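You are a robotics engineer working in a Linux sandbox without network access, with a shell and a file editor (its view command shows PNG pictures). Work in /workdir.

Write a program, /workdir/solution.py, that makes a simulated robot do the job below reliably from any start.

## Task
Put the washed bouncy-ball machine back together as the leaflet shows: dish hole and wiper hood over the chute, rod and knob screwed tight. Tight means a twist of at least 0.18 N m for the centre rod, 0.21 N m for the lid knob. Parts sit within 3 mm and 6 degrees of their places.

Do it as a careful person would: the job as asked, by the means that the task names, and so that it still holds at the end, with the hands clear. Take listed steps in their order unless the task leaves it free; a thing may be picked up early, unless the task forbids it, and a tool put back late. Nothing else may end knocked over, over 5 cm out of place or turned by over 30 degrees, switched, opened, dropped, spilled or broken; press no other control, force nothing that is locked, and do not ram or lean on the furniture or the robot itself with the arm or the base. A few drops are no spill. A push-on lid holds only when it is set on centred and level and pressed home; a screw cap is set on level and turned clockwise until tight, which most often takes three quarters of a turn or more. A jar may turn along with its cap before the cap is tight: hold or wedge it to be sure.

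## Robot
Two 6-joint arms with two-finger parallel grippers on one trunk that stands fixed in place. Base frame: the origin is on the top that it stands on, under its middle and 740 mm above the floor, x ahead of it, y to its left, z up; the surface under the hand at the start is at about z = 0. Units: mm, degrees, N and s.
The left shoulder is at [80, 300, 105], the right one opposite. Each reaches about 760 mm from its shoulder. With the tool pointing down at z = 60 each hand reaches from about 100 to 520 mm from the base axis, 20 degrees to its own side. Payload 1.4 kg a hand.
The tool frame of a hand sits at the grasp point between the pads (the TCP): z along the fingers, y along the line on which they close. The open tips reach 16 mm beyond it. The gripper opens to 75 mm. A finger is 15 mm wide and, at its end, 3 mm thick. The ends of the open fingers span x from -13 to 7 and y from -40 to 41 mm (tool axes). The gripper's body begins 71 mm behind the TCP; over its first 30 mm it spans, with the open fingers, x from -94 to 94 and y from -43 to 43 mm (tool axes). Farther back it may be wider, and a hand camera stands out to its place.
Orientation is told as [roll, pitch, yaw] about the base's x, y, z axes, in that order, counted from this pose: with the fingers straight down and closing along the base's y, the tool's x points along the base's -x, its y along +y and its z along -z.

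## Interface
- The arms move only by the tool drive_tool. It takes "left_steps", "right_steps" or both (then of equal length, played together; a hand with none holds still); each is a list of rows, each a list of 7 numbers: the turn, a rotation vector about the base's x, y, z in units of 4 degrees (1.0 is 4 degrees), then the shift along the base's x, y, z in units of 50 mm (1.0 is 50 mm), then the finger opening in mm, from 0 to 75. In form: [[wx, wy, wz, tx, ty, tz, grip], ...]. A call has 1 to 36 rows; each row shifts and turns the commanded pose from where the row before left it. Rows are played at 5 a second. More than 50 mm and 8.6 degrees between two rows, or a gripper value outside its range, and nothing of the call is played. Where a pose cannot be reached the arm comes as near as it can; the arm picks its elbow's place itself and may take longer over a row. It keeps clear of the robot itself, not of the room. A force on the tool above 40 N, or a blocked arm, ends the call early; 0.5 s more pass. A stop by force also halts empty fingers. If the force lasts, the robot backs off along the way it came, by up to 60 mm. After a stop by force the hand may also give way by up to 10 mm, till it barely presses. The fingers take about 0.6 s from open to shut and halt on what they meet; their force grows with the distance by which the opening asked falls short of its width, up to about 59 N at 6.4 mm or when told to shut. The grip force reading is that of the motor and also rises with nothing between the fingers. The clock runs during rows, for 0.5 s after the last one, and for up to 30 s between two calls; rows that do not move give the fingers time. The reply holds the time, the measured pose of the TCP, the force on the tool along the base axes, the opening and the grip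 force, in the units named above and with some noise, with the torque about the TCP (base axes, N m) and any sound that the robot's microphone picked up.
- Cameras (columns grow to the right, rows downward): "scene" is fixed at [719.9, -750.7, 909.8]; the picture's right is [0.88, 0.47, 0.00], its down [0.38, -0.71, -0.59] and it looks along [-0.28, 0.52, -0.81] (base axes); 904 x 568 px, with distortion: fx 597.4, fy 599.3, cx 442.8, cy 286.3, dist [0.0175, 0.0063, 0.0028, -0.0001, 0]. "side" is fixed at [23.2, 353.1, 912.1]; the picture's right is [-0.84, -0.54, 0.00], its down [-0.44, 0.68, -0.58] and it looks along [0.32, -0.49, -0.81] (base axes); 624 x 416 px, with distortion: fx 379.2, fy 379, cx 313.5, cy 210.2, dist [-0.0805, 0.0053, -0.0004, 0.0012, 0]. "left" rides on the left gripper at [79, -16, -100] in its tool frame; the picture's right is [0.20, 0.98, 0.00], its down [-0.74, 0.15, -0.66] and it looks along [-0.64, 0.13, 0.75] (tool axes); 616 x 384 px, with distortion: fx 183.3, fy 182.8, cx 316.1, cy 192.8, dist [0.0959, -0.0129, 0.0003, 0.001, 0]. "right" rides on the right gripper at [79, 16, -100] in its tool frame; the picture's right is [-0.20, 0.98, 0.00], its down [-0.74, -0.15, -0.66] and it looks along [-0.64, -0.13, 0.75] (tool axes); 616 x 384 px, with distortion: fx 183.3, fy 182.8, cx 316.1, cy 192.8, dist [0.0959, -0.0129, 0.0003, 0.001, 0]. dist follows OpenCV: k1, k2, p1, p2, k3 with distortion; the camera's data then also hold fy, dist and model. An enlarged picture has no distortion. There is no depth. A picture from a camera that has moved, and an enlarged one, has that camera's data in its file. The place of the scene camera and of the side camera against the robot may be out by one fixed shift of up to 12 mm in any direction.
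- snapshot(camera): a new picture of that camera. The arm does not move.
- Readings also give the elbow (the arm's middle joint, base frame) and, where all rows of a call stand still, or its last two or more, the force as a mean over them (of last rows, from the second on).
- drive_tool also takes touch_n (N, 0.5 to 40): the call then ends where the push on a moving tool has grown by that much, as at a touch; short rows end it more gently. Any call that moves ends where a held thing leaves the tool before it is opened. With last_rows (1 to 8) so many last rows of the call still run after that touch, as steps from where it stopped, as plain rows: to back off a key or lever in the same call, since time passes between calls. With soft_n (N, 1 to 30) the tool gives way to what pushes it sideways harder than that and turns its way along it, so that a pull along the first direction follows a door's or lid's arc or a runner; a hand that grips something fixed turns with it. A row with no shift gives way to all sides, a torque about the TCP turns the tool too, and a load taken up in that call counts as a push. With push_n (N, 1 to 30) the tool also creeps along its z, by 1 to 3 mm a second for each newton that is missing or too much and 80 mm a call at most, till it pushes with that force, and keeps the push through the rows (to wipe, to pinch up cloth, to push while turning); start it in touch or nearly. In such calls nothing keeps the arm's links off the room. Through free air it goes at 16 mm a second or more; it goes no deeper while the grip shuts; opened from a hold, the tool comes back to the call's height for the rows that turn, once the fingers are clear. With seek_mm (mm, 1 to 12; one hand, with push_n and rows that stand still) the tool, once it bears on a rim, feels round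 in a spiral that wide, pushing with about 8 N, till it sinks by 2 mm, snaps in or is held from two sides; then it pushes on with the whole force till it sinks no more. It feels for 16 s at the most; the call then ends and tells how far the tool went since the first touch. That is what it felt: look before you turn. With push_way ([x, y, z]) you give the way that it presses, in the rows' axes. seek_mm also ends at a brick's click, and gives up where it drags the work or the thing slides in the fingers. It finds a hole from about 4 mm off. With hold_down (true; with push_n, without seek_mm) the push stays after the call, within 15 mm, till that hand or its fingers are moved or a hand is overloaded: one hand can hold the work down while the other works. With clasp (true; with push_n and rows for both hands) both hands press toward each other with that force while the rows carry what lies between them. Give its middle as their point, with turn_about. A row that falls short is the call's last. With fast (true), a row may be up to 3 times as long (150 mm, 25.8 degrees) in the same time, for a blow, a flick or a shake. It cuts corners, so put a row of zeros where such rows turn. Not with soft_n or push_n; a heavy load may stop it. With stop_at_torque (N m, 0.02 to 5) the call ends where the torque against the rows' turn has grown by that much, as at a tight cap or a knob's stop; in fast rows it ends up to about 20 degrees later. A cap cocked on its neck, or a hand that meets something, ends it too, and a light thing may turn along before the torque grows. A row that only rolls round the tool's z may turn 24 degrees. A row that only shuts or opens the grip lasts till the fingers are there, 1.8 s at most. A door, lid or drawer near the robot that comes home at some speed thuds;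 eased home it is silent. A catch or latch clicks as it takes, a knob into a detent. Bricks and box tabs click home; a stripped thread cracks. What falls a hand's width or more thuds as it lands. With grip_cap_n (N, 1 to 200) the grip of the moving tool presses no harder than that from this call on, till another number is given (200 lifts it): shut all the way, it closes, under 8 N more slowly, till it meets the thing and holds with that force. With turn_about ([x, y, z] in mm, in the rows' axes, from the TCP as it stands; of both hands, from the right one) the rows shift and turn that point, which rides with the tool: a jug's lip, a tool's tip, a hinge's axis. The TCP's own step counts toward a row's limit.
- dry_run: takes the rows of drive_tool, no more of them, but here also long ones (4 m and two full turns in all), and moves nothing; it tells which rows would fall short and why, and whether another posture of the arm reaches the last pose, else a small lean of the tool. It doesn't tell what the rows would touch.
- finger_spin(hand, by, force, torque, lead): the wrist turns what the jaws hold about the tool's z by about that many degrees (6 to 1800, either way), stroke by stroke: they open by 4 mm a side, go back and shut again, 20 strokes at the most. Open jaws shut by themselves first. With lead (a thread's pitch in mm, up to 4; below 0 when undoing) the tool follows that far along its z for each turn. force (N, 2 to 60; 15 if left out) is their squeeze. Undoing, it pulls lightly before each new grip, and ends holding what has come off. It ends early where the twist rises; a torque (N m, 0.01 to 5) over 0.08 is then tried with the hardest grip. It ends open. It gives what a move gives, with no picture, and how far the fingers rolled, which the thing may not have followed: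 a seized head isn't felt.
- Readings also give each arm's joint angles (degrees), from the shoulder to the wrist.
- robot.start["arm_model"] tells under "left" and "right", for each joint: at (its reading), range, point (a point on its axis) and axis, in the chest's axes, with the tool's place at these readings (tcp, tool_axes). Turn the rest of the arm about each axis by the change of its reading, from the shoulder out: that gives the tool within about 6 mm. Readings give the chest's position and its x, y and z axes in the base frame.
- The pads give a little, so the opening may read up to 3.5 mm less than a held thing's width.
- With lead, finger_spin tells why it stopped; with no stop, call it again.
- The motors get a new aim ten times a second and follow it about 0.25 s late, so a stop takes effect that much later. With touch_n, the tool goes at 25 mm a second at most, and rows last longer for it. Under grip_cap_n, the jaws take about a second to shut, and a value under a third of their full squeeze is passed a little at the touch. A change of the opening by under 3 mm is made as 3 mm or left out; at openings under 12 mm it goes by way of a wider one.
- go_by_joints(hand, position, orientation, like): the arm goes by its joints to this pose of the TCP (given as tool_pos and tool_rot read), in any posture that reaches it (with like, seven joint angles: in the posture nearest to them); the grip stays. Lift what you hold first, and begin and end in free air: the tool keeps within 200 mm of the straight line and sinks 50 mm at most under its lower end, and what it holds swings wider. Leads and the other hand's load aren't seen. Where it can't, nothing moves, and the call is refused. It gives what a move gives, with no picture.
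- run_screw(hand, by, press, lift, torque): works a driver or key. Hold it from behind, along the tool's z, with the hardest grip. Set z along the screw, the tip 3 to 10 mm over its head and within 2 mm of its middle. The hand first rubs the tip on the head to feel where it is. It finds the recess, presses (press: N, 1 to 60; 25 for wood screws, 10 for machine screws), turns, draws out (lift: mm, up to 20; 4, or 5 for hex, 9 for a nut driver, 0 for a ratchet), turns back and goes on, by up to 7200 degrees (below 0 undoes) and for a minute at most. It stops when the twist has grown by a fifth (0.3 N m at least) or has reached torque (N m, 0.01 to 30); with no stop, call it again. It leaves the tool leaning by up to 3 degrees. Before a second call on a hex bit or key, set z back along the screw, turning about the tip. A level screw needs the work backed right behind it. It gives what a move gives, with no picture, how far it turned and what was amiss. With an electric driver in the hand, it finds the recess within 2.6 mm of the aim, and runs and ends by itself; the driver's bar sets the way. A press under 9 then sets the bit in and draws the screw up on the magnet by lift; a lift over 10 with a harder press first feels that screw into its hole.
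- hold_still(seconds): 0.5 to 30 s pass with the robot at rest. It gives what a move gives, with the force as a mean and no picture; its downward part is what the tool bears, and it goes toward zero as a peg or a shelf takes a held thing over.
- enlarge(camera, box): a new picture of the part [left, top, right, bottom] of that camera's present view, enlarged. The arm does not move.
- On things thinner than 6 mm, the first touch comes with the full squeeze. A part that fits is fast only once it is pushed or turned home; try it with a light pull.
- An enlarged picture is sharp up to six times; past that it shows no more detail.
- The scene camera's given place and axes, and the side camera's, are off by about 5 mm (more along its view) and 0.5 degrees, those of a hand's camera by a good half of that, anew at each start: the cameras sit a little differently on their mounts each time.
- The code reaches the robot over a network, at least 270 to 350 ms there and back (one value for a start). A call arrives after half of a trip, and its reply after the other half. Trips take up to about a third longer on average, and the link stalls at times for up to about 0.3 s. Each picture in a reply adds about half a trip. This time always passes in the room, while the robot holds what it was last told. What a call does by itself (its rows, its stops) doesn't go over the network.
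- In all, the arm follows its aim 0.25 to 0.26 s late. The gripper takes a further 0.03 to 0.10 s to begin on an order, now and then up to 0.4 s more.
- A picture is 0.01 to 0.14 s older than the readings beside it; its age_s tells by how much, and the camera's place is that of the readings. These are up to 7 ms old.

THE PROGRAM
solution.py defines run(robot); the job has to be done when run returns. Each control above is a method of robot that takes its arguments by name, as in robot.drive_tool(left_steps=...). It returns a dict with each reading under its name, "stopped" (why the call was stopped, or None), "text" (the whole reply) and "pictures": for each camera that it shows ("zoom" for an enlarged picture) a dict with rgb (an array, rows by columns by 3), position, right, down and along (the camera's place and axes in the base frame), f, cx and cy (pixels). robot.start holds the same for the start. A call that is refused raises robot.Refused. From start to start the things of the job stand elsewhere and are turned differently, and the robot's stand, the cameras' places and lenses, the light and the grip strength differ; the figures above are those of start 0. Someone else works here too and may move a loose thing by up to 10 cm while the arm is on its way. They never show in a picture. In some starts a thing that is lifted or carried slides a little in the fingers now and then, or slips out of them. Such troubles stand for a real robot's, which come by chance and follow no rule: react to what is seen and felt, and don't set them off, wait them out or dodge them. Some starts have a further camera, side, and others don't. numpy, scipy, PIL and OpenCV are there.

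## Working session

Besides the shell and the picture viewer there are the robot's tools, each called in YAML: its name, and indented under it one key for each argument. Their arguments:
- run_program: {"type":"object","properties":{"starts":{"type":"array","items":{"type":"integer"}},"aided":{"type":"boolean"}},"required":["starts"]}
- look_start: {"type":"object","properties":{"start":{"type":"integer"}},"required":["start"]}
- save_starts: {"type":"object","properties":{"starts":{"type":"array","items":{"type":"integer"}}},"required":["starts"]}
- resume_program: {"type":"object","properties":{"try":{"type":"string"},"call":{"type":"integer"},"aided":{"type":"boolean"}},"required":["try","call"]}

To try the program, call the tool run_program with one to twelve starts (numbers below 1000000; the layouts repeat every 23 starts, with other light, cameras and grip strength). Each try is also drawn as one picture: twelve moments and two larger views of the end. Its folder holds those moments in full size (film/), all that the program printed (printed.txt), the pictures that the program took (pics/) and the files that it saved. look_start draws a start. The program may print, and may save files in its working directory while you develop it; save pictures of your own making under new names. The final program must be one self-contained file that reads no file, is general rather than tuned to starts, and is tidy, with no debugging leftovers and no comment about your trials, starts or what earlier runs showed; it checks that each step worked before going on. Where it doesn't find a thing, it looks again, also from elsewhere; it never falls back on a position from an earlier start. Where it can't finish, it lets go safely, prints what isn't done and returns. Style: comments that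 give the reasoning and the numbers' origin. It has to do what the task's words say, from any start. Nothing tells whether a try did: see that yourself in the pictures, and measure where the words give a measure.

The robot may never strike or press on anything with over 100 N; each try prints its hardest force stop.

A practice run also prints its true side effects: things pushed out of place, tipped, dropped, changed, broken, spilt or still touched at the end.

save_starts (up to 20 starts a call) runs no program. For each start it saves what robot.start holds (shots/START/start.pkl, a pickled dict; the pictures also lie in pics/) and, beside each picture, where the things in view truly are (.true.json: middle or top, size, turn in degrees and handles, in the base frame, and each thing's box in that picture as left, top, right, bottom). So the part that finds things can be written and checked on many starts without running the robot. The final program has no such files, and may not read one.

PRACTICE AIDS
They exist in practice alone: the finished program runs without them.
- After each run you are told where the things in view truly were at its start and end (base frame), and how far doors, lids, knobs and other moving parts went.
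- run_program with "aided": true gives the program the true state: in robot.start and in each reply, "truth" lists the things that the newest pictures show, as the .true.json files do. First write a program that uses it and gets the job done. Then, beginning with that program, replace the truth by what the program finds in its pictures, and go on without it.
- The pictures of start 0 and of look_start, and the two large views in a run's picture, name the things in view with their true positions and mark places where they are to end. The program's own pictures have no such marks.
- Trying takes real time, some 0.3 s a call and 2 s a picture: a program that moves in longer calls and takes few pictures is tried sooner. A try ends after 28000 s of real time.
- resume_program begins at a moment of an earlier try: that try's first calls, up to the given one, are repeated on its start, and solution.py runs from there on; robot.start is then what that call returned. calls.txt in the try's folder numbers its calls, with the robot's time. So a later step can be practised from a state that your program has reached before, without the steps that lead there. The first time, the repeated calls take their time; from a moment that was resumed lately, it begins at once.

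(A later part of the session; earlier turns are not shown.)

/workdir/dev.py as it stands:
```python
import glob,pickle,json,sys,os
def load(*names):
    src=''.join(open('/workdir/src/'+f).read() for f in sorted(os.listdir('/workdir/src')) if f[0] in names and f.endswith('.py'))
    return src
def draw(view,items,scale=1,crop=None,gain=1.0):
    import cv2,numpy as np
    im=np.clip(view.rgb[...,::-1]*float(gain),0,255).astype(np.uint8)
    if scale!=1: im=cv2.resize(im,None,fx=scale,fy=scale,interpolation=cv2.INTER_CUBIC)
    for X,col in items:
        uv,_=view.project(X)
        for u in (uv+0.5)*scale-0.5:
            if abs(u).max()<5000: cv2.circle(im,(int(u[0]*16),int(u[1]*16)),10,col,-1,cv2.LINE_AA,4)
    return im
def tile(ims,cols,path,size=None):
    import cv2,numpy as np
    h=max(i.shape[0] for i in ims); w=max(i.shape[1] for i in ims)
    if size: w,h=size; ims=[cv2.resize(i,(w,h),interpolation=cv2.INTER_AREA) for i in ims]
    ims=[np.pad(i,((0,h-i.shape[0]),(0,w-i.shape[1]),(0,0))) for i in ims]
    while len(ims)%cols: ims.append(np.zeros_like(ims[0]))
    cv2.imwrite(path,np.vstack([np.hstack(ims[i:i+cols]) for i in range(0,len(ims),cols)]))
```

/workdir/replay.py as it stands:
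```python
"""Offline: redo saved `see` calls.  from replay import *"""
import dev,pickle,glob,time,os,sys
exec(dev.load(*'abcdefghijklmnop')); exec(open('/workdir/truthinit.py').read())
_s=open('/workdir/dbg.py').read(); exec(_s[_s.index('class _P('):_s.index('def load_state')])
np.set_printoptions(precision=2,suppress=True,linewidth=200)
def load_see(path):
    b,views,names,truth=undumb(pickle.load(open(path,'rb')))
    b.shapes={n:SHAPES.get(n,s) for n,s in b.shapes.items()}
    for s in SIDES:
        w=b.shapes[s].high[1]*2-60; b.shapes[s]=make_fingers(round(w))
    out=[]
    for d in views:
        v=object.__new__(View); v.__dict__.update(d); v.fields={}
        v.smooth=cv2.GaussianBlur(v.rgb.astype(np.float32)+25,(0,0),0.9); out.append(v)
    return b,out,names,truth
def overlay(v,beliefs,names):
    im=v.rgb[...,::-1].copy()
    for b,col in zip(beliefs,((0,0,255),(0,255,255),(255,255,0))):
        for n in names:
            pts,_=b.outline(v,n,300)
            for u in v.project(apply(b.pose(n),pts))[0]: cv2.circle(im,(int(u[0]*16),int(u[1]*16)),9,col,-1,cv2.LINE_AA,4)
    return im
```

```bash
cd /workdir; cat src/j_room.py; cat src/h_plan.py
```

```text
# ---------------------------------------------------------------- looking and moving about

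SEEN, SURE = 0.43, 0.75  # share of edges found: chance gives up to about 0.4, a true fit 0.5 to 0.95
SHIFT = 100  # mm by which someone may move a thing


PARKED, PEERING = (-25, 68, 80), (-15, 82, 84)  # shoulder, elbow and wrist: out of the way, and looking at the table


def folded(side, outward=55, roll=0, bends=PARKED):
    """An arm folded up high over its base, turned that far toward its own side."""
    sign = 1.0 if side == "left" else -1.0
    return np.array([sign * outward, *bends, 0, sign * roll])


class Scout(Rig):
    def __init__(self, robot):
        super().__init__(robot)
        self.machine = ["foot"]
        self.table = box(0, 800, -700, 700, -100, 100)  # till the things on it are known

    def group(self, name):
        """The things that move with this one."""
        return list(self.machine) if name in self.machine else [name]

    def envelope(self, name):
        """Corners of the hull round a thing and all that moves with it, in its own frame."""
        X = np.vstack([SHAPES[name].corners] + [apply(self.belief.value[n], SHAPES[n].corners) for n in self.group(name)[1:]])
        return X[ConvexHull(X).vertices]

    def loose(self):
        """What stands on the table; the foot stands for all that is on it."""
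        return [n for n in self.belief.shapes if self.belief.parent[n] is None]

    def note_table(self):
        """Whatever lies between the things and the robot's bases is surely table."""
        X = np.vstack([apply(self.belief.pose(n), SHAPES[n].corners) for n in self.loose()] + list(BASE.values()))
        self.table = Hull([(x, y, z) for x, y, _ in X for z in (-100, 100)])

    def around(self, names, camera):
        """Points round these things, as far out as they may be off."""
        belief = self.belief
        doubt = max(np.sqrt(np.trace(belief.cov(n, camera + " eye")[3:, 3:])) for n in names)
        X = np.vstack([apply(belief.pose(n), belief.shapes[n].corners) for n in names])
        return np.vstack([X + d for d in np.vstack([np.eye(3), -np.eye(3)]) * (3 + 2 * doubt)])

    def judge(self, belief, view, names, wide=True):
        """The belief fitted to a picture, the share of each thing's edges that the picture bears out, and
        a merit for choosing between two fits, in which a bold outline counts for more than a faint seam."""
        trial, sights = belief.fitted(view, names, wide)
        scores, merits = {}, {}
        for name in names:
            # The machine is judged as a whole, since most of its parts show little.
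            mine = [s for s in sights if s.thing in (self.group(name) if name == "foot" else [name])]
            count = sum(len(s.pts) for s in mine)
            if count > 25:
                # Glass shows only some of its edges, by chance as well as in a true fit.
                scores[name] = sum(len(s.pts) * s.match for s in mine) / count * (1.4 if belief.shapes[name].clear else 1)
                merits[name] = scores[name] + sum(len(s.pts) * s.bold for s in mine) / count
        return trial, scores, merits

    def refit(self, view, names):
        """The wide search may be drawn to a shadow, so after a poor fit things are also fitted from where they are."""
        wide = self.judge(self.belief, view, names)
        if min(wide[1].values(), default=1) > SURE:
            return wide
        near = self.judge(self.belief, view, names, wide=False)
        return near if sum(near[2].get(n, 0) - merit for n, merit in wide[2].items()) > 0.05 else wide

    def jolt(self, belief, name, size=1):
        """Allows for a slide between the pads, or for a nudge on the table."""
        side = belief.parent[name]
        R = axes_of(belief.pose(side))
        belief.blur(name, size ** 2 * (R @ np.diag(np.square([1, 5, 2, 7, 0.3, 7])) @ R.T if side else spread(0.03, 4, 4, 0.1)))

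    def forget(self, name):
        self.belief.attach(name, None)
        self.belief.shapes.pop(name, None)

    def see(self, view, names, keep=True):
        """Fits things to a picture. Those that it doesn't bear out are left as they were.

        Tells for each whether it is there, or None where too little of it is in sight.
        """
        for name in set(names) - set(SIDES):
            self.belief.blur(name, spread(0.03, 0.08, 0.08, 0.03))
        trial, scores, merits = self.refit(view, names)
        parent = self.belief.parent
        weak = [n for n in scores if n in PARTS and (parent[n] in SIDES or parent[n] is None and scores[n] < SURE)]
        if weak and keep:
            shaken = self.belief.copy()
            for name in weak:
                self.jolt(shaken, name)
            _, second, better = self.judge(shaken, view, names)
            weak = [n for n in weak if second.get(n, 0) > SEEN and better[n] > merits[n] + 0.1]
            for name in weak:
                self.jolt(self.belief, name)
            if weak:
                trial, scores, _ = self.judge(self.belief, view, names)
        there = {n: bool(scores[n] > SEEN) if n in scores else None for n in names}
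        if keep:
            right = [n for n in names if there[n] and not (n in self.machine and there.get("foot") is False)]
            if right:
                self.belief = trial if False not in there.values() else self.refit(view, right)[0]
        return there

    def look(self, camera, names, X=None):
        return self.see(self.photo(camera, self.around(names, camera) if X is None else X), names)

    def cameras(self, side=None):
        """This hand's camera first, then the fixed ones; a parked hand looks away from the work."""
        cameras = [camera for camera in self.lenses if camera not in SIDES or not self.parked(camera)]
        return sorted(cameras, key=lambda camera: (camera != side, camera in SIDES))

    def in_sight(self, camera, name):
        """The share of a thing that a camera could see now."""
        return self.belief.in_view(self.masked(View(camera + " eye", self.lenses[camera])), self.group(name))

    def space(self, side, opening, zones={}):
        """The room for an arm and its load."""
        belief, mate = self.belief, SIDES[side == "left"]
        load = (self.held.part.shape, belief.value[self.held.name]) if self.holds(side) else None
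        return Space(belief.linkage(side), {**self.things(), **zones}, opening, arm_balls(mate, self.frames(mate)), load)

    def things(self, without=()):
        belief = self.belief
        without = (*SIDES, *without, *(m for n in belief.shapes if belief.parent[n] in SIDES for m in self.group(n)))
        things = {n: (shape, belief.pose(n), 0 if n in self.machine else 2 if n in PARTS else 4)
                  for n, shape in belief.shapes.items() if n not in without}
        if "leaflet" in things:
            things["wall"] = (WALL, belief.pose("leaflet"), 0)
        return things

    def wary_space(self, side):
        """The room that is left wherever a part may have been moved to meanwhile."""
        zones = {}
        for name in set(self.loose()) & set(PARTS):
            T = flat(*self.belief.pose(name)[:2, 3])
            X = apply(inv(T) @ self.belief.pose(name), self.envelope(name))
            zones[name + " zone"] = (pillar(round(np.hypot(*X[:, :2].T).max() + SHIFT, -1), round(X[:, 2].max(), -1)), T, -10)
        if not set(PARTS) <= set(self.belief.shapes):
            zones["unknown zone"] = (pillar(1000, SHAPES["foot"].high[2]), np.eye(4), 0)
        return self.space(side, self.grip[side] or self.width(side), zones)

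    def travel(self, side, q, wary=False):
        if np.abs(q - self.belief.q[side]).max() < 1:
            return
        near = self.space(side, self.grip[side] or self.width(side))
        for space, keep in [(self.wary_space(side), 20)] * wary + [(near, 25), (near, 10)]:
            corners = space.route(self.belief.q[side], q, self.rng, keep)
            if corners is not None:
                stopped = self.follow(side, corners)
                if stopped:
                    raise Trouble("the %s arm was stopped on its way: %s" % (side, stopped))
                return
        raise Trouble("no free way for the %s arm" % side)

    def above(self, side, T, target=None):
        """Joint angles of a safe pose over T, if possible with the target well inside the hand's picture."""
        out = unit((T[:3, 3] - BASE[side]) * [1, 1, 0])
        # High up, the arm can only point outward.
        moves = np.array([(up, lean, back) for up in range(0, 320, 20) for lean in range(-40, 61, 10)
                          for back in range(-80, 241, 40)], float)
        poses = np.array([twisted(T, np.r_[np.cross(out, UP) * lean, UP * up - out * back]) for up, lean, back in moves])
        cost = np.abs(moves) @ [1, 2, 1.2]
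        if target is not None:
            eyes = poses @ self.belief.value[side + " eye"]
            x = np.einsum("nij,ni->nj", eyes[:, :3, :3], target - eyes[:, :3, 3])
            cost += 15 * np.maximum(0, np.degrees(np.arctan2(np.abs(x[:, :2]), x[:, 2:])) - [45, 32]).sum(1)
        q, room = self.belief.linkage(side).joints(poses[np.argsort(cost)])
        space, q = self.wary_space(side), q[room > 6]
        for i in range(0, len(q), 30):
            free = np.flatnonzero(space.gap(q[i:i + 30]) > 22)
            if len(free):
                return q[i + free[0]]
        return None

    def rise(self, side, name=None):
        q = self.above(side, self.belief.pose(side), name and self.belief.pose(name)[:3, 3])
        if q is not None:
            self.travel(side, q)

    def wake(self):
        """Nothing is known of the table yet, so the hands first go straight up, above all but the leaflet."""
        for side in SIDES:
            T = self.belief.pose(side)
            out = unit((T[:3, 3] - BASE[side]) * [1, 1, 0])
            self.glide(side, twisted(T, np.r_[np.cross(out, UP) * 35, UP * (250 - T[2, 3])]), pace=15)
            self.follow(side, [self.belief.q[side], folded(side)])

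    def parked(self, side):
        return np.abs(self.belief.q[side] - folded(side)).max() < 5

    def park(self, side):
        if not self.parked(side):
            self.rise(side)
            self.travel(side, folded(side), wary=True)


# ---------------------------------------------------------------- grasps

LIFT = 40  # mm that a hand goes straight up or down next to a part


class Grasp:
    """The tool's pose in a part's frame, closing on a level line and leaning about that line."""

    def __init__(self, x, y, low, bearing, width, cost, lean, top):
        R = turn(UP * (bearing - 90)) @ turn([0, -lean, 0]) @ TOOL_DOWN
        tip = min(R[2] @ (7, 0, 16), R[2] @ (-3, 0, 16))
        self.T = pose(R, (x - 9 * R[0, 2], y - 9 * R[1, 2], low - tip))
        self.low, self.width, self.lean, self.cost = low, width, lean, cost + abs(lean - 5) / 30
        self.wide, self.loose = min(75.0, width + 18), max(13.0, width + 7)
        # The empty hand comes and goes from above, but from the side where the part stands far above it.
        self.away = UP * LIFT if top - low < 30 else UP * 20 - 45 * unit(R[:, 2] * [1, 1, 0])

    def off(self, share):
        return shifted(self.T, self.away * share)

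    def from_below(self, top):
        """The same grasp at the other end of a tube."""
        twin, over = copy.copy(self), pose(turn([0, 180, 0]), top * UP)
        twin.T, twin.away, twin.lean = over @ self.T, over[:3, :3] @ self.away, 180 - self.lean
        return twin


def headroom(T):
    """Beside a part that lies on its side, the hand would come along the table; so it starts that much higher."""
    return 25 * (1 - T[2, 2])


class Part:
    """seat: its place in the foot's frame. fold: in how many ways round it fits. weight: in N.

    over: the height above the seat at which it clears the machine. gates: the heights at which it
    enters a narrow place on the way down. sites: where the fingers may close, as (x, y, height of
    the fingertips, bearing of the closing line, width, cost). A screw's seat is where its thread
    begins; thread is how far it goes down from there, and tight the twist (N m) that it needs.
    """

    def __init__(self, name, seat, fold, weight, over, gates, sites, thread=0.0, tight=None):
        self.name, self.shape, self.seat, self.fold, self.weight = name, SHAPES[name], flat(*seat), fold, weight
        self.over, self.gates, self.sites, self.thread, self.tight = over, gates, sites, thread, tight
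        self.turns = np.array([flat(0, 0, 0, 360 * k / fold) for k in range(fold)])

    def grasps(self):
        """Those that the open hand can reach without touching the part."""
        flips = (0,) if self.fold % 2 == 0 and all(s[:2] == (0, 0) for s in self.sites) else (0, 180)
        grasps = [Grasp(x, y, low, bearing + flip, width, cost, lean, self.shape.high[2])
                  for x, y, low, bearing, width, cost in self.sites
                  for flip in flips for lean in (-84, -30, -20, -10, 0, 10, 20, 28, 36, 44, 52, 60, 68, 76, 84)]
        if self.name == "body":  # in case it has fallen over, for it is too wide to be taken from outside
            grasps += [g.from_below(self.shape.high[2]) for g in grasps if g.lean > 30]
        way = lambda g: np.array([g.off(share) for share in (0, 0.2, 0.5, 1)])
        return [g for g in grasps if min(gap_to(self.shape, np.eye(4), carried(way(g), hand_balls(side, g.loose + 2)), 3).min()
                                         for side in SIDES) > 0.5]

    @functools.lru_cache(None)
    def tools(self, sweep):
        """For each grasp and way round, the tool's poses: four for lifting, then as it turns and comes from afar."""
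        way = [flat(0, 0, 0, -a) for a in (0, 0, 0, 0, *range(sweep, 0, -25))]
        return self.turns[:, None] @ np.array([[step @ g.T for step in way] + [g.off(1)] for g in self.grasps])[:, None]


def round_sites(radius, low, width, count, cost=0.0):
    angles = np.arange(count) * (360 if radius else 180) / count
    return [(radius * np.cos(np.radians(a)), radius * np.sin(np.radians(a)), low, a, width, cost) for a in angles]


ROUND = 24  # a round part is tried every 15 degrees
PITCH = 1.0  # mm that the M6 threads go down in a turn
FIRST_TURN = 30  # degrees by which a screw is turned into its thread before it is let go
PARTS = {part.name: part for part in (
    Part("foot", (0, 0, 0), 1, 8.0, LIFT, (), round_sites(0, 105, 14, 12) + round_sites(0, 75, 14, 12, 0.5)),
    Part("cup", (0, 29, 12), 2, 0.2, 30, (7,),
         [(0, 0, 17, 0, 56, 0), (0, 0, 24, 0, 56, 0.3), (0, 6, 24, 0, 56, 0.6), (0, 12.5, 25, 90, 2.8, 1),
          (0, 0, 22, 90, 27.8, 0), (17, 0, 22, 90, 27.8, 0.6), (-17, 0, 22, 90, 27.8, 0.6)]),
    Part("chute", (0, -44.6, 12), 1, 0.6, 30, (7,),
         [(0, 5, 12, 0, 38, 0), (0, 0, 21, 0, 38, 0.3), (0, -10, 17, 0, 38, 0.6), (0, -30.75, 8, 90, 2.5, 2),
          (0, 0, 6, 90, 64, 1)]),
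    Part("body", (0, 0, 12), 1, 3.0, 168, (33, 12),
         both(lambda s: (54.3 * s, 0, 76, 0, 3.4, 0)) + [(0, 54.3, 76, 90, 3.4, 0)]
         + both(lambda s: (54.3 * s, 25, 82, 0, 3.4, 1.5)) + both(lambda s: (54.3 * s, -25, 82, 0, 3.4, 1.5))),
    Part("mechanism", (0, -55.5, 56), 1, 1.7, 80, (56,),
         [(0, 1.45, 45.5, 90, 12.1, 0.5), (0, 1.45, 39, 90, 12.1, 0), (0, 1.45, 24, 0, 62, 2)]),
    # At the dish's front a fingertip could dip into the hole.
    Part("dish", (0, 0, 105), 1, 1.4, 85, (59, 7), [site for site in round_sites(57, 13, 9.1, 16) if site[3] != 270]),
    Part("wheel", (0, 0, 116), 1, 0.8, 72, (48, 13), round_sites(0, 14, 28, 12)),
    Part("wiper", (0, 0, 130), 1, 0.2, 50, (23, 12),
         [(0, 0, 11, 0, 26, 0), (0, 0, 15, 0, 26, 0.5), (0, 0, 15.5, 90, 26, 1.5), (0, -32, 4, 0, 44, 1.5)]),
    Part("rod", (0, 0, 159.5), ROUND, 0.9, 34, (4.5,),
         [(0, 0, 5, 0, 26, 0), (0, 0, 25, 0, 8, 0.5), (0, 0, 45, 0, 8, 1), (0, 0, 70, 0, 8, 1.5)], 6.5, 0.18),
    Part("globe", (0, 0, 131), ROUND, 1.1, 152, (12,), [(55, 0, 82, 0, 4, 0), (55, 0, 87, 0, 4, 1.5), (55, 0, 91, 0, 4, 3)]),
    Part("lid", (0, 0, 224), ROUND, 1.0, 64, (44, 6), [(0, 0, 20.5, 0, 36, 0)]),
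    Part("knob", (0, 0, 260), ROUND, 0.5, 36, (8,), [(0, 0, 7, 0, 31.4, 0)], 4, 0.21),
)}


class Stand:
    """A part standing at T: what each grasp costs there, with the hand going straight up by lift
    and turning clockwise by sweep. space(side, opening) gives the room to move in."""

    def __init__(self, part, T, linkages, space, lift=LIFT, sweep=0, opening="wide"):
        self.part, self.T, self.space, self.opening, self.checked = part, T, space, opening, {}
        tools, self.q, self.bound = T @ part.tools(sweep), {}, {}
        tools[:, :, [0, 1, 2, 3, -1], 2, 3] += [*np.linspace(0, lift, 4), headroom(T)]
        for side in SIDES:
            self.q[side], room = linkages[side].joints(tools)
            room = room.min(-1)
            self.bound[side] = np.where(room > 4, np.maximum(0, 14 - room) / 4, np.inf)

    def least(self, side):
        return self.bound[side].min(1)

    def best(self, side, g):
        """(cost, way round) of a grasp, once the room it needs has been checked."""
        if (side, g) not in self.checked:
            best, space = (np.inf, 0), self.space(side, getattr(self.part.grasps[g], self.opening))
            for k in np.argsort(self.bound[side][g]):
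                if self.bound[side][g, k] >= best[0] - 0.2:
                    break
                gap = space.gap(self.q[side][g, k], 12).min()
                if gap > 1:
                    best = min(best, (self.bound[side][g, k] + max(0, 9 - gap) / 4 + max(0, 3.5 - gap), k))
            self.checked[side, g] = best
        return self.checked[side, g]

    def costs(self):
        return {side: np.array([self.best(side, g)[0] for g in range(len(self.part.grasps))]) for side in SIDES}

    def choose(self, before, limit=np.inf):
        """The cheapest (cost, side, grasp) here, given what each grasp has cost before."""
        best = None
        for bound, side, g in sorted((c, side, g) for side in SIDES for g, c in enumerate(before[side] + self.least(side))):
            if bound >= limit:
                break
            cost = before[side][g] + self.best(side, g)[0]
            if cost < limit:
                limit, best = cost, (cost, side, g)
        return best

    def place(self, side, g):
        """The turn of the part under which that grasp is best."""
        return self.part.turns[self.best(side, g)[1]]


class Leg:
    """One carry: the arm, the grasp, how the part is turned for it at either end, and the spot on the
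    table where it goes (None for its seat). With a sweep, it is the turning of a screw in such strokes."""

    def __init__(self, part, cost, side, g, take, put=None, spot=None, sweep=0):
        self.part, self.side, self.g, self.take, self.put, self.spot = part, side, g, take, put, spot
        self.name, self.grasp, self.cost, self.sweep = part.name, part.grasps[g], cost, sweep
```

```bash
cd /workdir; cat dbg.py; cat mk.py; cat prog_full.py; cat prog_x.py; cat findtest.py; cat mc.py; cat lie.py
```

```text
# ---- debugging wrapper (never part of the final program)
import pickle, time, traceback, os
np.set_printoptions(precision=2, suppress=True, linewidth=200)
LOG = open('log.txt', 'w')
def log(*a):
    print(*a, file=LOG, flush=True)
class Spy:
    def __init__(self, robot, n=0):
        self._r, self.n, self.truth, self.start, self.t = robot, n, {}, robot.start, 0
        self.Refused = robot.Refused
        self._note(robot.start)
    def _note(self, r):
        for t in r.get('truth', []): self.truth[NAMES.get(t['name'], t['name'])] = dict(t, n=self.n)
        self.t = r.get('t', self.t)
    def __getattr__(self, k):
        f = getattr(self._r, k)
        def g(**kw):
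            r = f(**kw); self.n += 1; self._note(r)
            if k != 'enlarge':
                s = 'left' if 'left_steps' in kw or kw.get('hand') == 'left' else 'right'
                log('  #%d t%.0f %s %s n%d %s' % (self.n, self.t, k[:4], s[0], len(kw.get(s + '_steps', ())), {a: b for a, b in kw.items() if 'steps' not in a} or ''),
                    r.get(s + '_tool_pos'), 'F', r.get(s + '_force'), 'M', r.get(s + '_wrist_torque'), 'w', r.get(s + '_width'), r.get('stopped') or '', r.get('sound') or '')
                extra = [l for l in r['text'].split('\n') if l.strip() and not l.startswith(('left_', 'right_', 'chest', 't:', 'truth')) and 'joints allow' not in l and 'every row is in' not in l]
                if extra: log('     TEXT', ' | '.join(extra)[:400])
            return r
        return g
def true_err(job, n, old=False):
    t = job.robot.truth.get(n)
    if t is None or (t['n'] != job.robot.n and not old) or n not in SHAPES: return ''
    T = job.belief.pose(n); c = apply(T, SHAPES[n].middle)
    return 'err%s yaw%.1f tilt%.1f/%.1f' % (np.round(c - t['centre'], 1), wrap(yaw_of(T) - t['yaw'], 360 / PARTS[n].fold if n in PARTS else 360), tilt_of(T), t.get('tilt', 0))
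def true_seat(job, n):
    t, f = job.robot.truth.get(n), job.robot.truth.get('foot')
    if t is None or f is None: return ''
    F = truth_pose(f); S = F @ raised(PARTS[n].seat, -PARTS[n].thread * (n in job.machine))
    d = F[:3, :3].T @ (np.array(t['centre']) - apply(S, SHAPES[n].middle))
    return 'TRUE %s yaw %.0f tilt %.0f (#%d)' % (np.round(d, 1), wrap(t['yaw'] - f['yaw'], 360 / PARTS[n].fold), t.get('tilt', 0), t['n'])
SAVE = dict(pics=True, views=False)
_see = Scout.see
_fitted = Belief.fitted
LAST = {}
def fitted(self, view, names, wide=True):
    trial, sights = _fitted(self, view, names, wide)
    LAST.update({s.thing: (s.match, len(s.pts)) for s in sights}); return trial, sights
Belief.fitted = fitted
def see(self, v, names, *a, **k):
    before = self.belief.copy(); t0 = time.process_time(); LAST.clear()
    if SAVE['views']:
        os.makedirs('v', exist_ok=True)
        b = before.copy(); b.shapes = {n: (None if n in SHAPES else s) for n, s in b.shapes.items()}
        open('v/%04d.pkl' % self.robot.n, 'wb').write(dumb((b, [dict(vars(v), smooth=None, fields={})], names, self.robot.truth)))
    out = _see(self, v, names, *a, **k)
    wide = k.get('keep') is False
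    rel = true_seat(self, self.held.name) if self.held and 'foot' in names and not wide else ''
    if rel:
        d = twist_to(self.held.part.seat @ self.held.put, self.belief.pose(self.held.name, 'foot')); rel += ' BELIEF %s' % np.round(d[[3, 4, 5, 2, 0, 1]], 1)
    log(' see #%d %s %.1fs' % (self.robot.n, v.camera[:-4], time.process_time() - t0),
        '; '.join('%s%s %.2f/%d%s' % (n[:4], {True: '', False: '!!', None: '?'}[s], *LAST.get(n, (0, 0)), ' ' + true_err(self, n) if i < 1 and not rel and not wide else '') for i, (n, s) in enumerate(out.items()) if (not wide and (i == 0 or s is not None)) or s is False or (s and LAST[n][0] < .5)), rel)
    if SAVE['pics']:
        os.makedirs('o', exist_ok=True)
        im = np.clip(v.rgb[..., ::-1] * 1.0, 0, 255).astype(np.uint8)
        for b, col in ((before, (0, 0, 255)), (self.belief, (0, 255, 255))):
            for n in names:
                pts, _ = b.outline(v, n, 200)
                for u in v.project(apply(b.pose(n), pts))[0]:
                    cv2.circle(im, (int(u[0] * 16), int(u[1] * 16)), 9, col, -1, cv2.LINE_AA, 4)
        cv2.imwrite('o/%04d.jpg' % self.robot.n, im, [1, 85])
    return out
Scout.see = see
def traced(name):
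    f = getattr(Job, name)
    def g(self, *a, **k):
        log('>> %s #%d' % (name, self.robot.n), *[getattr(x, 'name', None) or (x if isinstance(x, str) else '') for x in a])
        try: r = f(self, *a, **k)
        except Trouble as e:
            if not getattr(e, 'told', 0): log('!! TROUBLE in %s: %r' % (name, e)); e.told = 1
            raise
        if r is not None: log('<< %s' % name, r)
        if name in ('insert', 'release', 'tighten'): log('  ', a[0].name, true_seat(self, a[0].name))
        return r
    setattr(Job, name, g)
for _n in ('pick', 'insert', 'release', 'put_down', 'tighten', 'survey', 'find', 'fell_in', 'sway', 'approach', 'recover', 'next_leg', 'clear_off'):
    if hasattr(Job, _n): traced(_n)
_play = Rig.play
def play(self, side, aims, **k):
    r = _play(self, side, aims, **k)
    if not r and SAVE.get('lag'): log('       lag', np.round(twist_to(self.aim[side], tool_of(side, self.reply)), 1))
    return r
Rig.play = play
def save_state(job, tag):
    keep = {k: v for k, v in vars(job).items() if k != 'robot'}
    if job.held: keep['held'] = copy.copy(job.held); keep['held'].part = None
    b = keep['belief'] = job.belief.copy()
    b.shapes = {n: (None if n in SHAPES else s) for n, s in b.shapes.items()}
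    pickle.dump((job.robot.n, job.robot.truth, dumb(keep)), open('state_%s.pkl' % tag, 'wb'))
    log('== state %s at call %d' % (tag, job.robot.n))
class _P(pickle.Pickler):
    def reducer_override(self, o):
        if type(o).__name__ in ('Belief', 'Shape', 'Hull', 'Lathe', 'Leg', 'Grasp', 'View'): return (dict, ({'__cls': type(o).__name__, **vars(o)},))
        return NotImplemented
def dumb(o):
    import io
    f = io.BytesIO(); _P(f).dump(o); return f.getvalue()
def undumb(o):
    if isinstance(o, dict):
        d = {k: undumb(v) for k, v in o.items()}
        if '__cls' in d:
            x = object.__new__(globals()[d.pop('__cls')]); x.__dict__.update(d); return x
        return d
    if isinstance(o, list): return [undumb(v) for v in o]
    if isinstance(o, tuple): return tuple(undumb(v) for v in o)
    return o
def load_state(robot, path):
    n, truth, keep = pickle.load(open(path, 'rb'))
    job = object.__new__(Job); job.__dict__.update(undumb(pickle.loads(keep)))
    job.belief.shapes = {n: SHAPES.get(n, s) for n, s in job.belief.shapes.items()}
    if job.held: job.held.part = PARTS[job.held.name]
    if robot is not None:
        job.robot = Spy(robot, n); job.robot.truth = {**truth, **job.robot.truth}
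    return job

LAGS = []
_note_lag = Rig.note_lag
def note_lag(self, side):
    held = self.held.name if self.holds(side) else None
    LAGS.append((self.robot.n, side, self.aim[side], self.belief.q[side], held, held and self.belief.value[held], self.wrench(side), self.lag[side]))
    pickle.dump(LAGS, open('lags.pkl', 'wb'))
    return _note_lag(self, side)
Rig.note_lag = note_lag
START = int(os.getcwd().split('start')[-1]) if 'start' in os.getcwd() else -1
import sys,dev
src=dev.load(*'abcdefghijklmnop')
if len(sys.argv)>1: src+=open('/workdir/truthinit.py').read()+open('/workdir/dbg.py').read()+open(sys.argv[1]).read()
compile(src,'solution.py','exec')
open('/workdir/solution.py','w').write(src)
print(len(src.split('\n')),'lines')
_spot = Finder.spot
def spot(self, camera, names):
    t0 = time.process_time(); n0 = self.robot.n
    missing = _spot(self, camera, names)
    log('>> spot #%d-%d %s %.0fs' % (n0, self.robot.n, camera, time.process_time() - t0), 'missing', [m[:4] for m in missing],
        '| found', '; '.join(n[:4] + ' ' + (true_err(self, n, True)) for n in names if n not in missing))
    return missing
Finder.spot = spot
_next = Job.next_leg
def next_leg(self):
    save_state(self, '%04d' % self.robot.n); t0 = time.process_time()
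    leg = _next(self)
    if leg: log('== LEG #%d' % self.robot.n, leg.name, leg.side, 'g', leg.g, 'lean', leg.grasp.lean, 'low', leg.grasp.low, 'w', leg.grasp.width, 'cost %.1f' % leg.cost,
        'sweep %d' % leg.sweep if leg.sweep else 'seat' if leg.spot is None else np.r_[leg.spot[:2, 3], yaw_of(leg.spot)].round(), '%.0fs' % (time.process_time() - t0))
    return leg
Job.next_leg = next_leg
_survey = Job.survey
def survey(self):
    _survey(self)
    log('== SURVEY', '; '.join(n[:4] + ' ' + true_err(self, n, True) for n in self.loose() if n in SHAPES))
Job.survey = survey
_run = run
def run(robot):
    SAVE['views'] = START >= 0
    try: _run(Spy(robot))
    except Exception:
        log(traceback.format_exc()); print('ERR', traceback.format_exc().split('\n')[-2][-100:])
def run(robot):
    job = load_state(robot, '/workdir/runs/023_start74/state_0859.pkl'); self = job
    SAVE['pics'] = True
    part = PARTS['knob']; leg = job.plan_screw(part); name, side, grasp = 'knob', leg.side, leg.grasp
    print(side, grasp.lean, leg.sweep)
    off = [0, 0]
    axis = lambda: self.belief.pose(name)[:3, 3]
    tool = lambda share=0: raised(pose(self.belief.pose("foot")[:3, :3], axis()) @ leg.take @ grasp.off(share) @ pose(p=(0, 0, off[0])), off[1])
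    def look():
        self.belief.blur("foot", spread(0.02, 0.5, 0.3, 0.02))
        self.look(side, self.machine, axis() + 70 * np.vstack([np.eye(3), -np.eye(3)]))
    def yaw():
        self.photo(side); t = self.robot.truth; return t['knob']['yaw'], t['rod']['yaw'], t['foot']['yaw']
    ang = lambda: -yaw_of(self.belief.pose(side) @ inv(tool()))
    def home(a=0):
        self.set_grip(side, grasp.wide)
        at = lambda b, h: raised(twisted(tool(), np.r_[-b * UP, 0, 0, 0], axis()), h)
        s = ang()
        self.move(side, [self.joints(side, np.array([at(s + (a - s) * t, 7 * min(1, 3 * t)) for t in ease(int(abs(s - a) / 4) + 3)])), self.joints(side, np.array([at(a, 7 * (1 - t)) for t in ease(5)]))])
        look()
        miss = twist_to(self.belief.pose(side), at(a, 0))
        if norm(miss[3:]) > 1.5:
            self.glide(side, at(a, 7), at(a, 0), pace=4); miss = twist_to(self.belief.pose(side), at(a, 0))
        log('RES   miss', miss[3:])
    def steps(a, b, n, label, **k):
        out = ''
        for s, e in zip(np.linspace(a, b, n + 1), np.linspace(a, b, n + 1)[1:]):
            st = self.swing(side, tool(), axis(), s, e, **k)
            out += ' %.2f%s@%.0f' % (self.wrench(side)[2], 'S' if st else '', ang())
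            if st: break
        log('RES', label, out, 'w', self.width(side), 'grip', self.reply[side + '_grasp_force'], yaw())
    try:
        self.grip[side] = grasp.wide
        self.approach(side, lambda: tool(1), 'foot')
        self.line_up(side, lambda: tool(1), look, 2.0)
        self.glide(side, tool(), pace=5); home()
        for th in (0.1, 0.15, 0.2):
            steps(0, 60, 1, 'air %.2f' % th, stop_at_torque=th); home()
        steps(0, 90, 6, 'air'); home()
        for th in (0.2, 0.25, 0.3, 0.35, 0.4, 0.5):
            self.set_grip(side, 0); steps(0, 60, 1, 'tight %.2f' % th, stop_at_torque=th); home()
        for o in ((0, 0), (7, 4), (12, 7), (0, 4), (-3, -2)):
            off[:] = o; home(); self.set_grip(side, 0); steps(0, 90, 6, 'grip %s' % (o,))
            log('RES   hold', [self.robot.hold_still(seconds=1)[side + '_wrist_torque'][2] for _ in range(3)])
        off[:] = 0, 0
        for k in range(3):
            home(90); self.set_grip(side, 0); steps(90, 0, 6, 'undo')
        for k in range(5):
            home(0); self.set_grip(side, 0)
            for a in range(0, 90, 30): steps(a, a + 30, 2, 'redo')
        home(0); self.withdraw(leg)
    except Exception: log(traceback.format_exc())
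exec(open('sv.py').read())
def err(j,n,T=None):
    t=j.robot.truth.get(n)
    if t is None: return 0,0
    A=truth_pose(t); T=j.belief.pose(n) if T is None else T
    return norm((apply(T,SHAPES[n].middle)-apply(A,SHAPES[n].middle))[:2]), abs(wrap(yaw_of(T)-yaw_of(A),whole_turn(n)))*(whole_turn(n)>15)
def told(j,camera,name,T,fits,best,view):
    e=err(j,best,fits[best][1].pose(best)) if fits[best][1] else (0,0)
    bad=e[0]>(25 if camera not in SIDES else 45) or e[1]>10
    ROWS.append((S,camera,name,best,j.cs,{n:f[0] for n,f in fits.items()},e,[f[0] for f in j.fits]))
    if (bad and fits[best][0]>FOUND-.05) or (not bad and fits[best][0]<FOUND) or os.environ.get('V'):
        print('  ',S,camera,name,'seed err %.0f'%err(j,name,T)[0],round(j.cs,2),{n:round(f[0],2) for n,f in fits.items()},'err %.0f/%.0f'%e,'BAD' if bad else 'low',np.round([f[0] for f in j.fits],2))
        if fits[best][1]: cv2.imwrite('/tmp/f/%d_%s%d_%s.jpg'%(S,camera,j.robot.k[camera],best),overlay(view,[fits[best][1]],[best]))
Finder.told=told; ROWS=[]; os.makedirs('/tmp/f',exist_ok=True)
for S in eval(os.environ['S']):
    t0=time.time(); r=Offline(S); j=Finder(r); missing=list(COLOURS); line=''
    for c,k in eval(os.environ.get('C',"[('scene',0),('left',2),('right',2),('left',1),('right',1),('right',0),('left',0)]")):
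        r.at(j,c,k); missing=j.spot(c,missing); line+=' %s%d:%d'%(c[0],k,len(missing))
        if not missing: break
    print(S,line,missing,'pics',r.n,'cpu %.0f'%(time.time()-t0),{n:'%.0f/%.0f'%err(j,n) for n in j.loose() if err(j,n)[0]>27 or err(j,n)[1]>4},flush=True)
pickle.dump(ROWS,open('/tmp/rows_%d.pkl'%ROWS[0][0],'wb'))
# planner-only Monte Carlo: env S (layouts), N (trials each), W ('foot' | 'part' | 'none'), SEED, MIRROR
exec(open('pt.py').read())
def outline(j,n,T): 
    X=apply(T,SHAPES[n].corners)[:,:2]; X=X[ConvexHull(X).vertices]
    return np.vstack([X+t*(np.roll(X,1,0)-X) for t in np.arange(0,1,.1)])
def clear(j,n,T):
    X=np.c_[outline(j,n,T),np.full(len(outline(j,n,T)),5.)]
    for m,(sh,P,pad) in {**FIXTURES,**j.things([n])}.items():
        if m=='wall': continue
        h=Hull(apply(P,sh.corners)*[1,1,100]-100*UP)
        if h.distance(X).min()<(-3 if m in FIXTURES else 5): return False
        if Hull(apply(T,SHAPES[n].corners)*[1,1,100]-100*UP).distance(P[None,:3,3])[0]<0: return False
    return X[:,0].min()>10
def setup(S,k,W):
    j=job_at(S); rng=np.random.default_rng([S,k,int(os.environ.get('SEED',0))])
    if k%2 and os.environ.get('MIRROR'):
        for n in j.loose():
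            T=j.belief.value[n]; j.belief.value[n]=flat(T[0,3],-T[1,3],0,-yaw_of(T)+(180 if n in('leaflet',) else rng.uniform(-25,25)+180))
        j.note_table()
    n='foot' if W=='foot' else rng.choice(list(PARTS)[1:]); T0=j.belief.pose(n)
    for _ in range(200*(W!='none')):
        a,r=rng.uniform(0,6.283),rng.uniform(50,100); T=shifted(T0,[r*np.cos(a),r*np.sin(a),0])
        if clear(j,n,T): j.belief.value[n]=T; break
    return j,n
def simulate(j):
    line='';tot=0
    for i in range(45):
        try: leg=j.next_leg()
        except Trouble as e: return line+' STUCK %s'%e,tot
        if leg is None: return line,tot
        n,p=leg.name,leg.part
        if leg.sweep: line+='[%d]'%leg.sweep; j.tight.append(n); continue
        line+=('' if line.endswith('>') else ' %s:'%n[:2])+'%s%d'%(leg.side[0],leg.grasp.lean)+('/%.0f'%leg.cost if leg.cost>8 else ''); tot+=leg.cost
        if leg.spot is not None:
            j.belief.value[n]=leg.spot; line+='>'
            if n=='foot': line+='%s'%np.r_[leg.spot[:2,3],yaw_of(leg.spot)].round().astype(int)
        else: j.belief.add(n,raised(p.seat,-p.thread),spread(1,1,1,1),'foot'); j.machine.append(n)
    return line+' LOOP',tot
if os.environ.get('S'):
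  for S in eval(os.environ['S']):
    for k in eval(os.environ.get('N','range(1)')):
        j,n=setup(S,k,os.environ.get('W','foot')); t=time.process_time(); T=j.belief.pose(n)
        line,tot=simulate(j)
        print('%2d.%d'%(S,k),n[:4],np.r_[T[:2,3],yaw_of(T)].round().astype(int),line,'=%.0f'%tot,'%.0fs'%(time.process_time()-t),flush=True)
exec(open('mc.py').read().split("if os.environ.get('S')")[0])
rng=np.random.default_rng(1)
for n in eval(os.environ['P']):
    for k,St in list(enumerate(stances(n)))[1:]:
        txt=''; t0=time.process_time()
        for S in eval(os.environ.get('S','(0,3,7,12,16,20)')):
            j=job_at(S,n); j.rehearsed=j.belief.pose('foot'); j.tight=[m for m in j.machine if PARTS[m].tight]; T0=j.belief.pose(n)
            for _ in range(100):
                T=flat(*(T0[:2,3]+rng.normal(size=2)*25),0,rng.uniform(0,360))@St
                if clear(j,n,T): break
            j.belief.value[n]=T
            try:
                leg=j.plan_raising(PARTS[n]); txt+=' %s%s/%.0f'%(desc(leg.grasp).split(' ',1)[1][:-1].replace(' ',''),'~' if lies(leg.spot) else '',leg.cost)
            except Stuck: txt+=' STUCK%d'%S
        print(n,SIDE_FACES[n][k-1],txt,'%.0fs'%(time.process_time()-t0),flush=True)
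```

```bash
cd /workdir; nproc; (S="range(0,23,2)" W=none timeout 560 python3 - < mc.py > /tmp/mc_a.txt 2>&1 &) ; S="range(1,23,2)" W=none timeout 560 python3 - < mc.py > /tmp/mc_b.txt 2>&1; sleep 5; cat /tmp/mc_a.txt /tmp/mc_b.txt | cut -c1-230
```

```text
2
 1.0 whee [230 140  91]  fo:r20>[240 -48  30] cu:l-10 ch:r44 bo:l36 me:r60 di:l28 wh:l28 wi:r28 ro:r36[90] gl:r52 li:r44 kn:r44[90] =20 27s
Traceback (most recent call last):
  File "<stdin>", line 42, in <module>
  File "<stdin>", line 15, in setup
  File "<string>", line 8, in job_at
  File "<string>", line 1826, in __init__
  File "<string>", line 1555, in __init__
  File "<string>", line 1301, in __init__
  File "<string>", line 251, in box
  File "<string>", line 210, in __init__
TypeError: 'str' object is not callable
```

```bash
cd /workdir; cat sv.py; cat pt.py; cat mock.py | head -80
```

```text
"""Offline access to the saved survey pictures."""
exec(open('/workdir/replay.py').read())
def survey_path(S): return 'runs/0%d_start%d/survey.pkl'%(18 if S<35 else 22,S)
def load_survey(S):
    data,truth=pickle.load(open(survey_path(S),'rb'))
    return [(c,box,dict(p,rgb=cv2.imdecode(p['rgb'],1)),r) for c,box,p,r in data],truth
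class R: pass
def rig_for(data, cls=None):
    c,box,p,r=data[0]
    R.start=dict(r,pictures={})
    for c,box,p,r in data:
        if c not in R.start['pictures']: R.start['pictures'][c]=p
    j=(cls or Scout)(R)
    for c,box,p,r in data:
        if c in SIDES and box[0]==0 and box[2]>600: j.belief.add(c+' eye',inv(tool_of(c,r))@View(c,p).told,spread(.2,.2,3.2,3.2),c)
    return j
class Offline:
    """Answers enlarge from the saved tiles. at(cam, k) chooses the k-th saved pose of a hand."""
    def __init__(s,S):
        s.data,s.truth=load_survey(S); s.sets={}; s.n=0
        for c,b,p,r in s.data:
            if b[0]==0 and b[1]==0 and b[2]>=p['rgb'].shape[1]-1: s.sets.setdefault(c,[]).append((r,[]))
            s.sets[c][-1][1].append((b,p))
        s.k={c:0 for c in s.sets}
        s.start=dict(s.data[0][3],pictures={c:v[0][1][0][1] for c,v in s.sets.items()})
    def at(s,j,c,k):
        s.k[c]=k; r,t=s.sets[c][k]; j.take(r)
        if c in SIDES and not j.mounts[c]: j.belief.add(c+' eye',inv(tool_of(c,r))@View(c,t[0][1]).told,spread(.2,.2,3.2,3.2),c)
    def enlarge(s,camera,box):
        s.n+=1; tiles=s.sets[camera][s.k[camera]][1]; W=tiles[0][1]; h,w=W['rgb'].shape[:2]; z=w/(box[2]-box[0])
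        out=dict(W,f=W['f']*z,cx=(W['cx']-box[0])*z,cy=(W['cy']-box[1])*z)
        if z<1.05: return {'pictures':{'zoom':W}}
        K=lambda p:np.array([[p['f'],0,p['cx']],[0,p['f'],p['cy']],[0,0,1.]]); Rm=lambda p:np.c_[p['right'],p['down'],p['along']]
        im=None
        for b,p in tiles:
            H=K(p)@Rm(p).T@Rm(out)@np.linalg.inv(K(out)); src=p['rgb'] if z>2.2 or im is None else cv2.GaussianBlur(p['rgb'],(0,0),.35*3/z)
            a=cv2.warpPerspective(src,H,(w,h),flags=cv2.INTER_LINEAR|cv2.WARP_INVERSE_MAP,borderMode=cv2.BORDER_REPLICATE)
            if im is None: im=a; continue
            m=cv2.warpPerspective(np.ones(p['rgb'].shape[:2],np.uint8),H,(w,h),flags=cv2.INTER_NEAREST|cv2.WARP_INVERSE_MAP)>0
            im[m]=a[m]
        return {'pictures':{'zoom':dict(out,rgb=im)}}
import dev,pickle,json,glob,time,os
exec(dev.load(*'abcdefghijklmnop')); exec(open('truthinit.py').read())
np.set_printoptions(precision=1,suppress=True,linewidth=200)
class R: pass
def job_at(S,name=None):
    r=R(); r.start=pickle.load(open(f'shots/{S}/start.pkl','rb'))
    tr={t['name']:t for f in glob.glob(f'shots/{S}/pics/*.true.json') for t in json.load(open(f))['things']}
    j=Job(r); init_truth(j,tr.values())
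    for n,p in list(PARTS.items())[1:]:
        if n==name or name is None: break
        j.belief.add(n,p.seat,spread(1,1,1,1),'foot'); j.machine.append(n)
    return j
def desc(g): return '(%.0f,%.0f,z%g b%.0f l%d)'%(*(g.T[:2,3]+9*g.T[:2,2]),g.low,np.degrees(np.arctan2(g.T[1,1],g.T[0,1])),g.lean)
def why(j,st,side,g,k):
    sp=st.space(side,getattr(st.part.grasps[g],st.opening)); q=st.q[side][g,k]; full=sp.things; out={}
    sp.things={}; out['self/table']=sp.gap(q).min()
    for n in full:
        sp.things={n:full[n]}; d=sp.gap(q).min()
        if d<out['self/table']: out[n]=d
    sp.things=full
    return {n:round(d) for n,d in out.items() if d<=2}
def show(S,name,which='both'):
    j=job_at(S,name); p=PARTS[name]; th=j.things([name]); print('==',S,name,j.belief.pose(name)[:2,3],round(yaw_of(j.belief.pose(name))),'foot',j.belief.pose('foot')[:2,3],round(yaw_of(j.belief.pose('foot'))),'spots',len(j.free_spots(p,th)))
    for lab,st in (('here',j.stand(p,j.belief.pose(name),th)),('seat',j.seat_stand(p,j.belief.pose('foot'),th))):
        if which not in('both',lab): continue
        ok=[(round(c,1),s[0]+desc(p.grasps[g])) for s,cs in st.costs().items() for g,c in enumerate(cs) if np.isfinite(c)]
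        print(lab,len(ok),*[o[1] for o in sorted(ok)[:9]])
        if not ok:
            bad=[(s[0]+desc(p.grasps[g]),why(j,st,s,g,k)) for s in SIDES for g,k in zip(*np.nonzero(np.isfinite(st.bound[s])))]
            for b in sorted(bad,key=lambda b:-min(b[1].values()))[:5]: print('    ',*b)
"""Crash test: python3 mock.py START  -- runs solution.py against a perfect blind robot."""
import sys,os,pickle,json,glob,numpy as np
os.makedirs('/tmp/mock',exist_ok=True); os.chdir('/tmp/mock')
G={'__name__':'solution'}; exec(compile(open('/workdir/solution.py').read(),'solution.py','exec'),G)
S=int(sys.argv[1])
class Robot:
    class Refused(Exception): pass
    def __init__(s):
        s.start=pickle.load(open(f'/workdir/shots/{S}/start.pkl','rb')); tr={}
        for f in glob.glob(f'/workdir/shots/{S}/pics/*.true.json'):
            for t in json.load(open(f))['things']: tr[t['name']]=t
        s.start['truth']=list(tr.values()); s.r={k:v for k,v in s.start.items() if k not in('pictures','truth')}; s.r.update(stopped=None,text='')
        s.T={x:G['tool_of'](x,s.r) for x in G['SIDES']}
        s.told={c:G['View'](c,p).told for c,p in s.start['pictures'].items()}
        s.m={x:G['inv'](s.T[x])@s.told[x] for x in G['SIDES']}
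    def drive_tool(s,**k):
        for x in G['SIDES']:
            rows=k.get(x+'_steps')
            if not rows: continue
            assert len(rows)<=36
            for r in rows:
                d=np.array(r[:6])*[4,4,4,50,50,50]
                assert np.linalg.norm(d[:3])<8.6 and np.linalg.norm(d[3:])<50,d
                s.T[x]=G['twisted'](s.T[x],d,s.T[x][:3,3]+k.get('turn_about',0))
            T=s.T[x].copy(); j=G['JOB'][0]
            if j.holds(x):
                P=T@j.belief.value[j.held.name]; S_=j.belief.pose('foot')@j.held.part.seat
                floor=S_[2,3] if np.linalg.norm((P-S_)[:2,3])<20 and j.held.name!='foot' else 0
                T[2,3]+=max(0,floor-P[2,3])
            s.r[x+'_wrist_torque']=[0,0,.5]
            s.r[x+'_tool_pos']=list(T[:3,3].round(1)); s.r[x+'_tool_rot']=list(G['Rotation'].from_matrix(s.T[x][:3,:3]@G['TOOL_DOWN']).as_euler('xyz',degrees=True).round(1))
            s.r[x+'_width']=rows[-1][6] or G['HELD'][0]; s.r['t']+=len(rows)/5+.8
        return dict(s.r)
    def hold_still(s,**k): return dict(s.r)
    def enlarge(s,camera,box):
        p=s.start['pictures'][camera]; T=s.T[camera]@s.m[camera] if camera in s.m else s.told[camera]
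        h,w=p['rgb'].shape[:2]; z=w/(box[2]-box[0]); assert box[2]>box[0] and box[3]>box[1] and box[0]>=0 and box[2]<=w and box[3]<=h,box
        return {'pictures':{'zoom':dict(rgb=np.full((h,w,3),128,np.uint8),f=p['f']*z,cx=(p['cx']-box[0])*z,cy=(p['cy']-box[1])*z,position=T[:3,3],right=T[:3,0],down=T[:3,1],along=T[:3,2])},'text':''}
G['HELD']=[0]; G['JOB']=[0]
_init=G['Job'].__init__
def init(self,r):
    G['JOB'][0]=self; _init(self,r)
G['Job'].__init__=init
_t=G['Job'].tighten
def tighten(self,leg):
    G['HELD'][0]=leg.grasp.width-1; return _t(self,leg)
G['Job'].tighten=tighten
G['Job'].seated=lambda s,p:True; G['Job'].sway=lambda *a:None
_pick=G['Job'].pick
def pick(self,leg,*a,**k):
    G['HELD'][0]=leg.grasp.width-1; return _pick(self,leg,*a,**k)
G['Job'].pick=pick
G['SAVE']['pics']=False; G['save_state']=lambda *a:0
G['SEEN']=G['SURE']=-1
if not os.environ.get('SURVEY'):
    def survey(self):
        self.wake(); G['init_truth'](self,self.robot.truth.values())
    G['Job'].survey=survey
G['run'](Robot())
```

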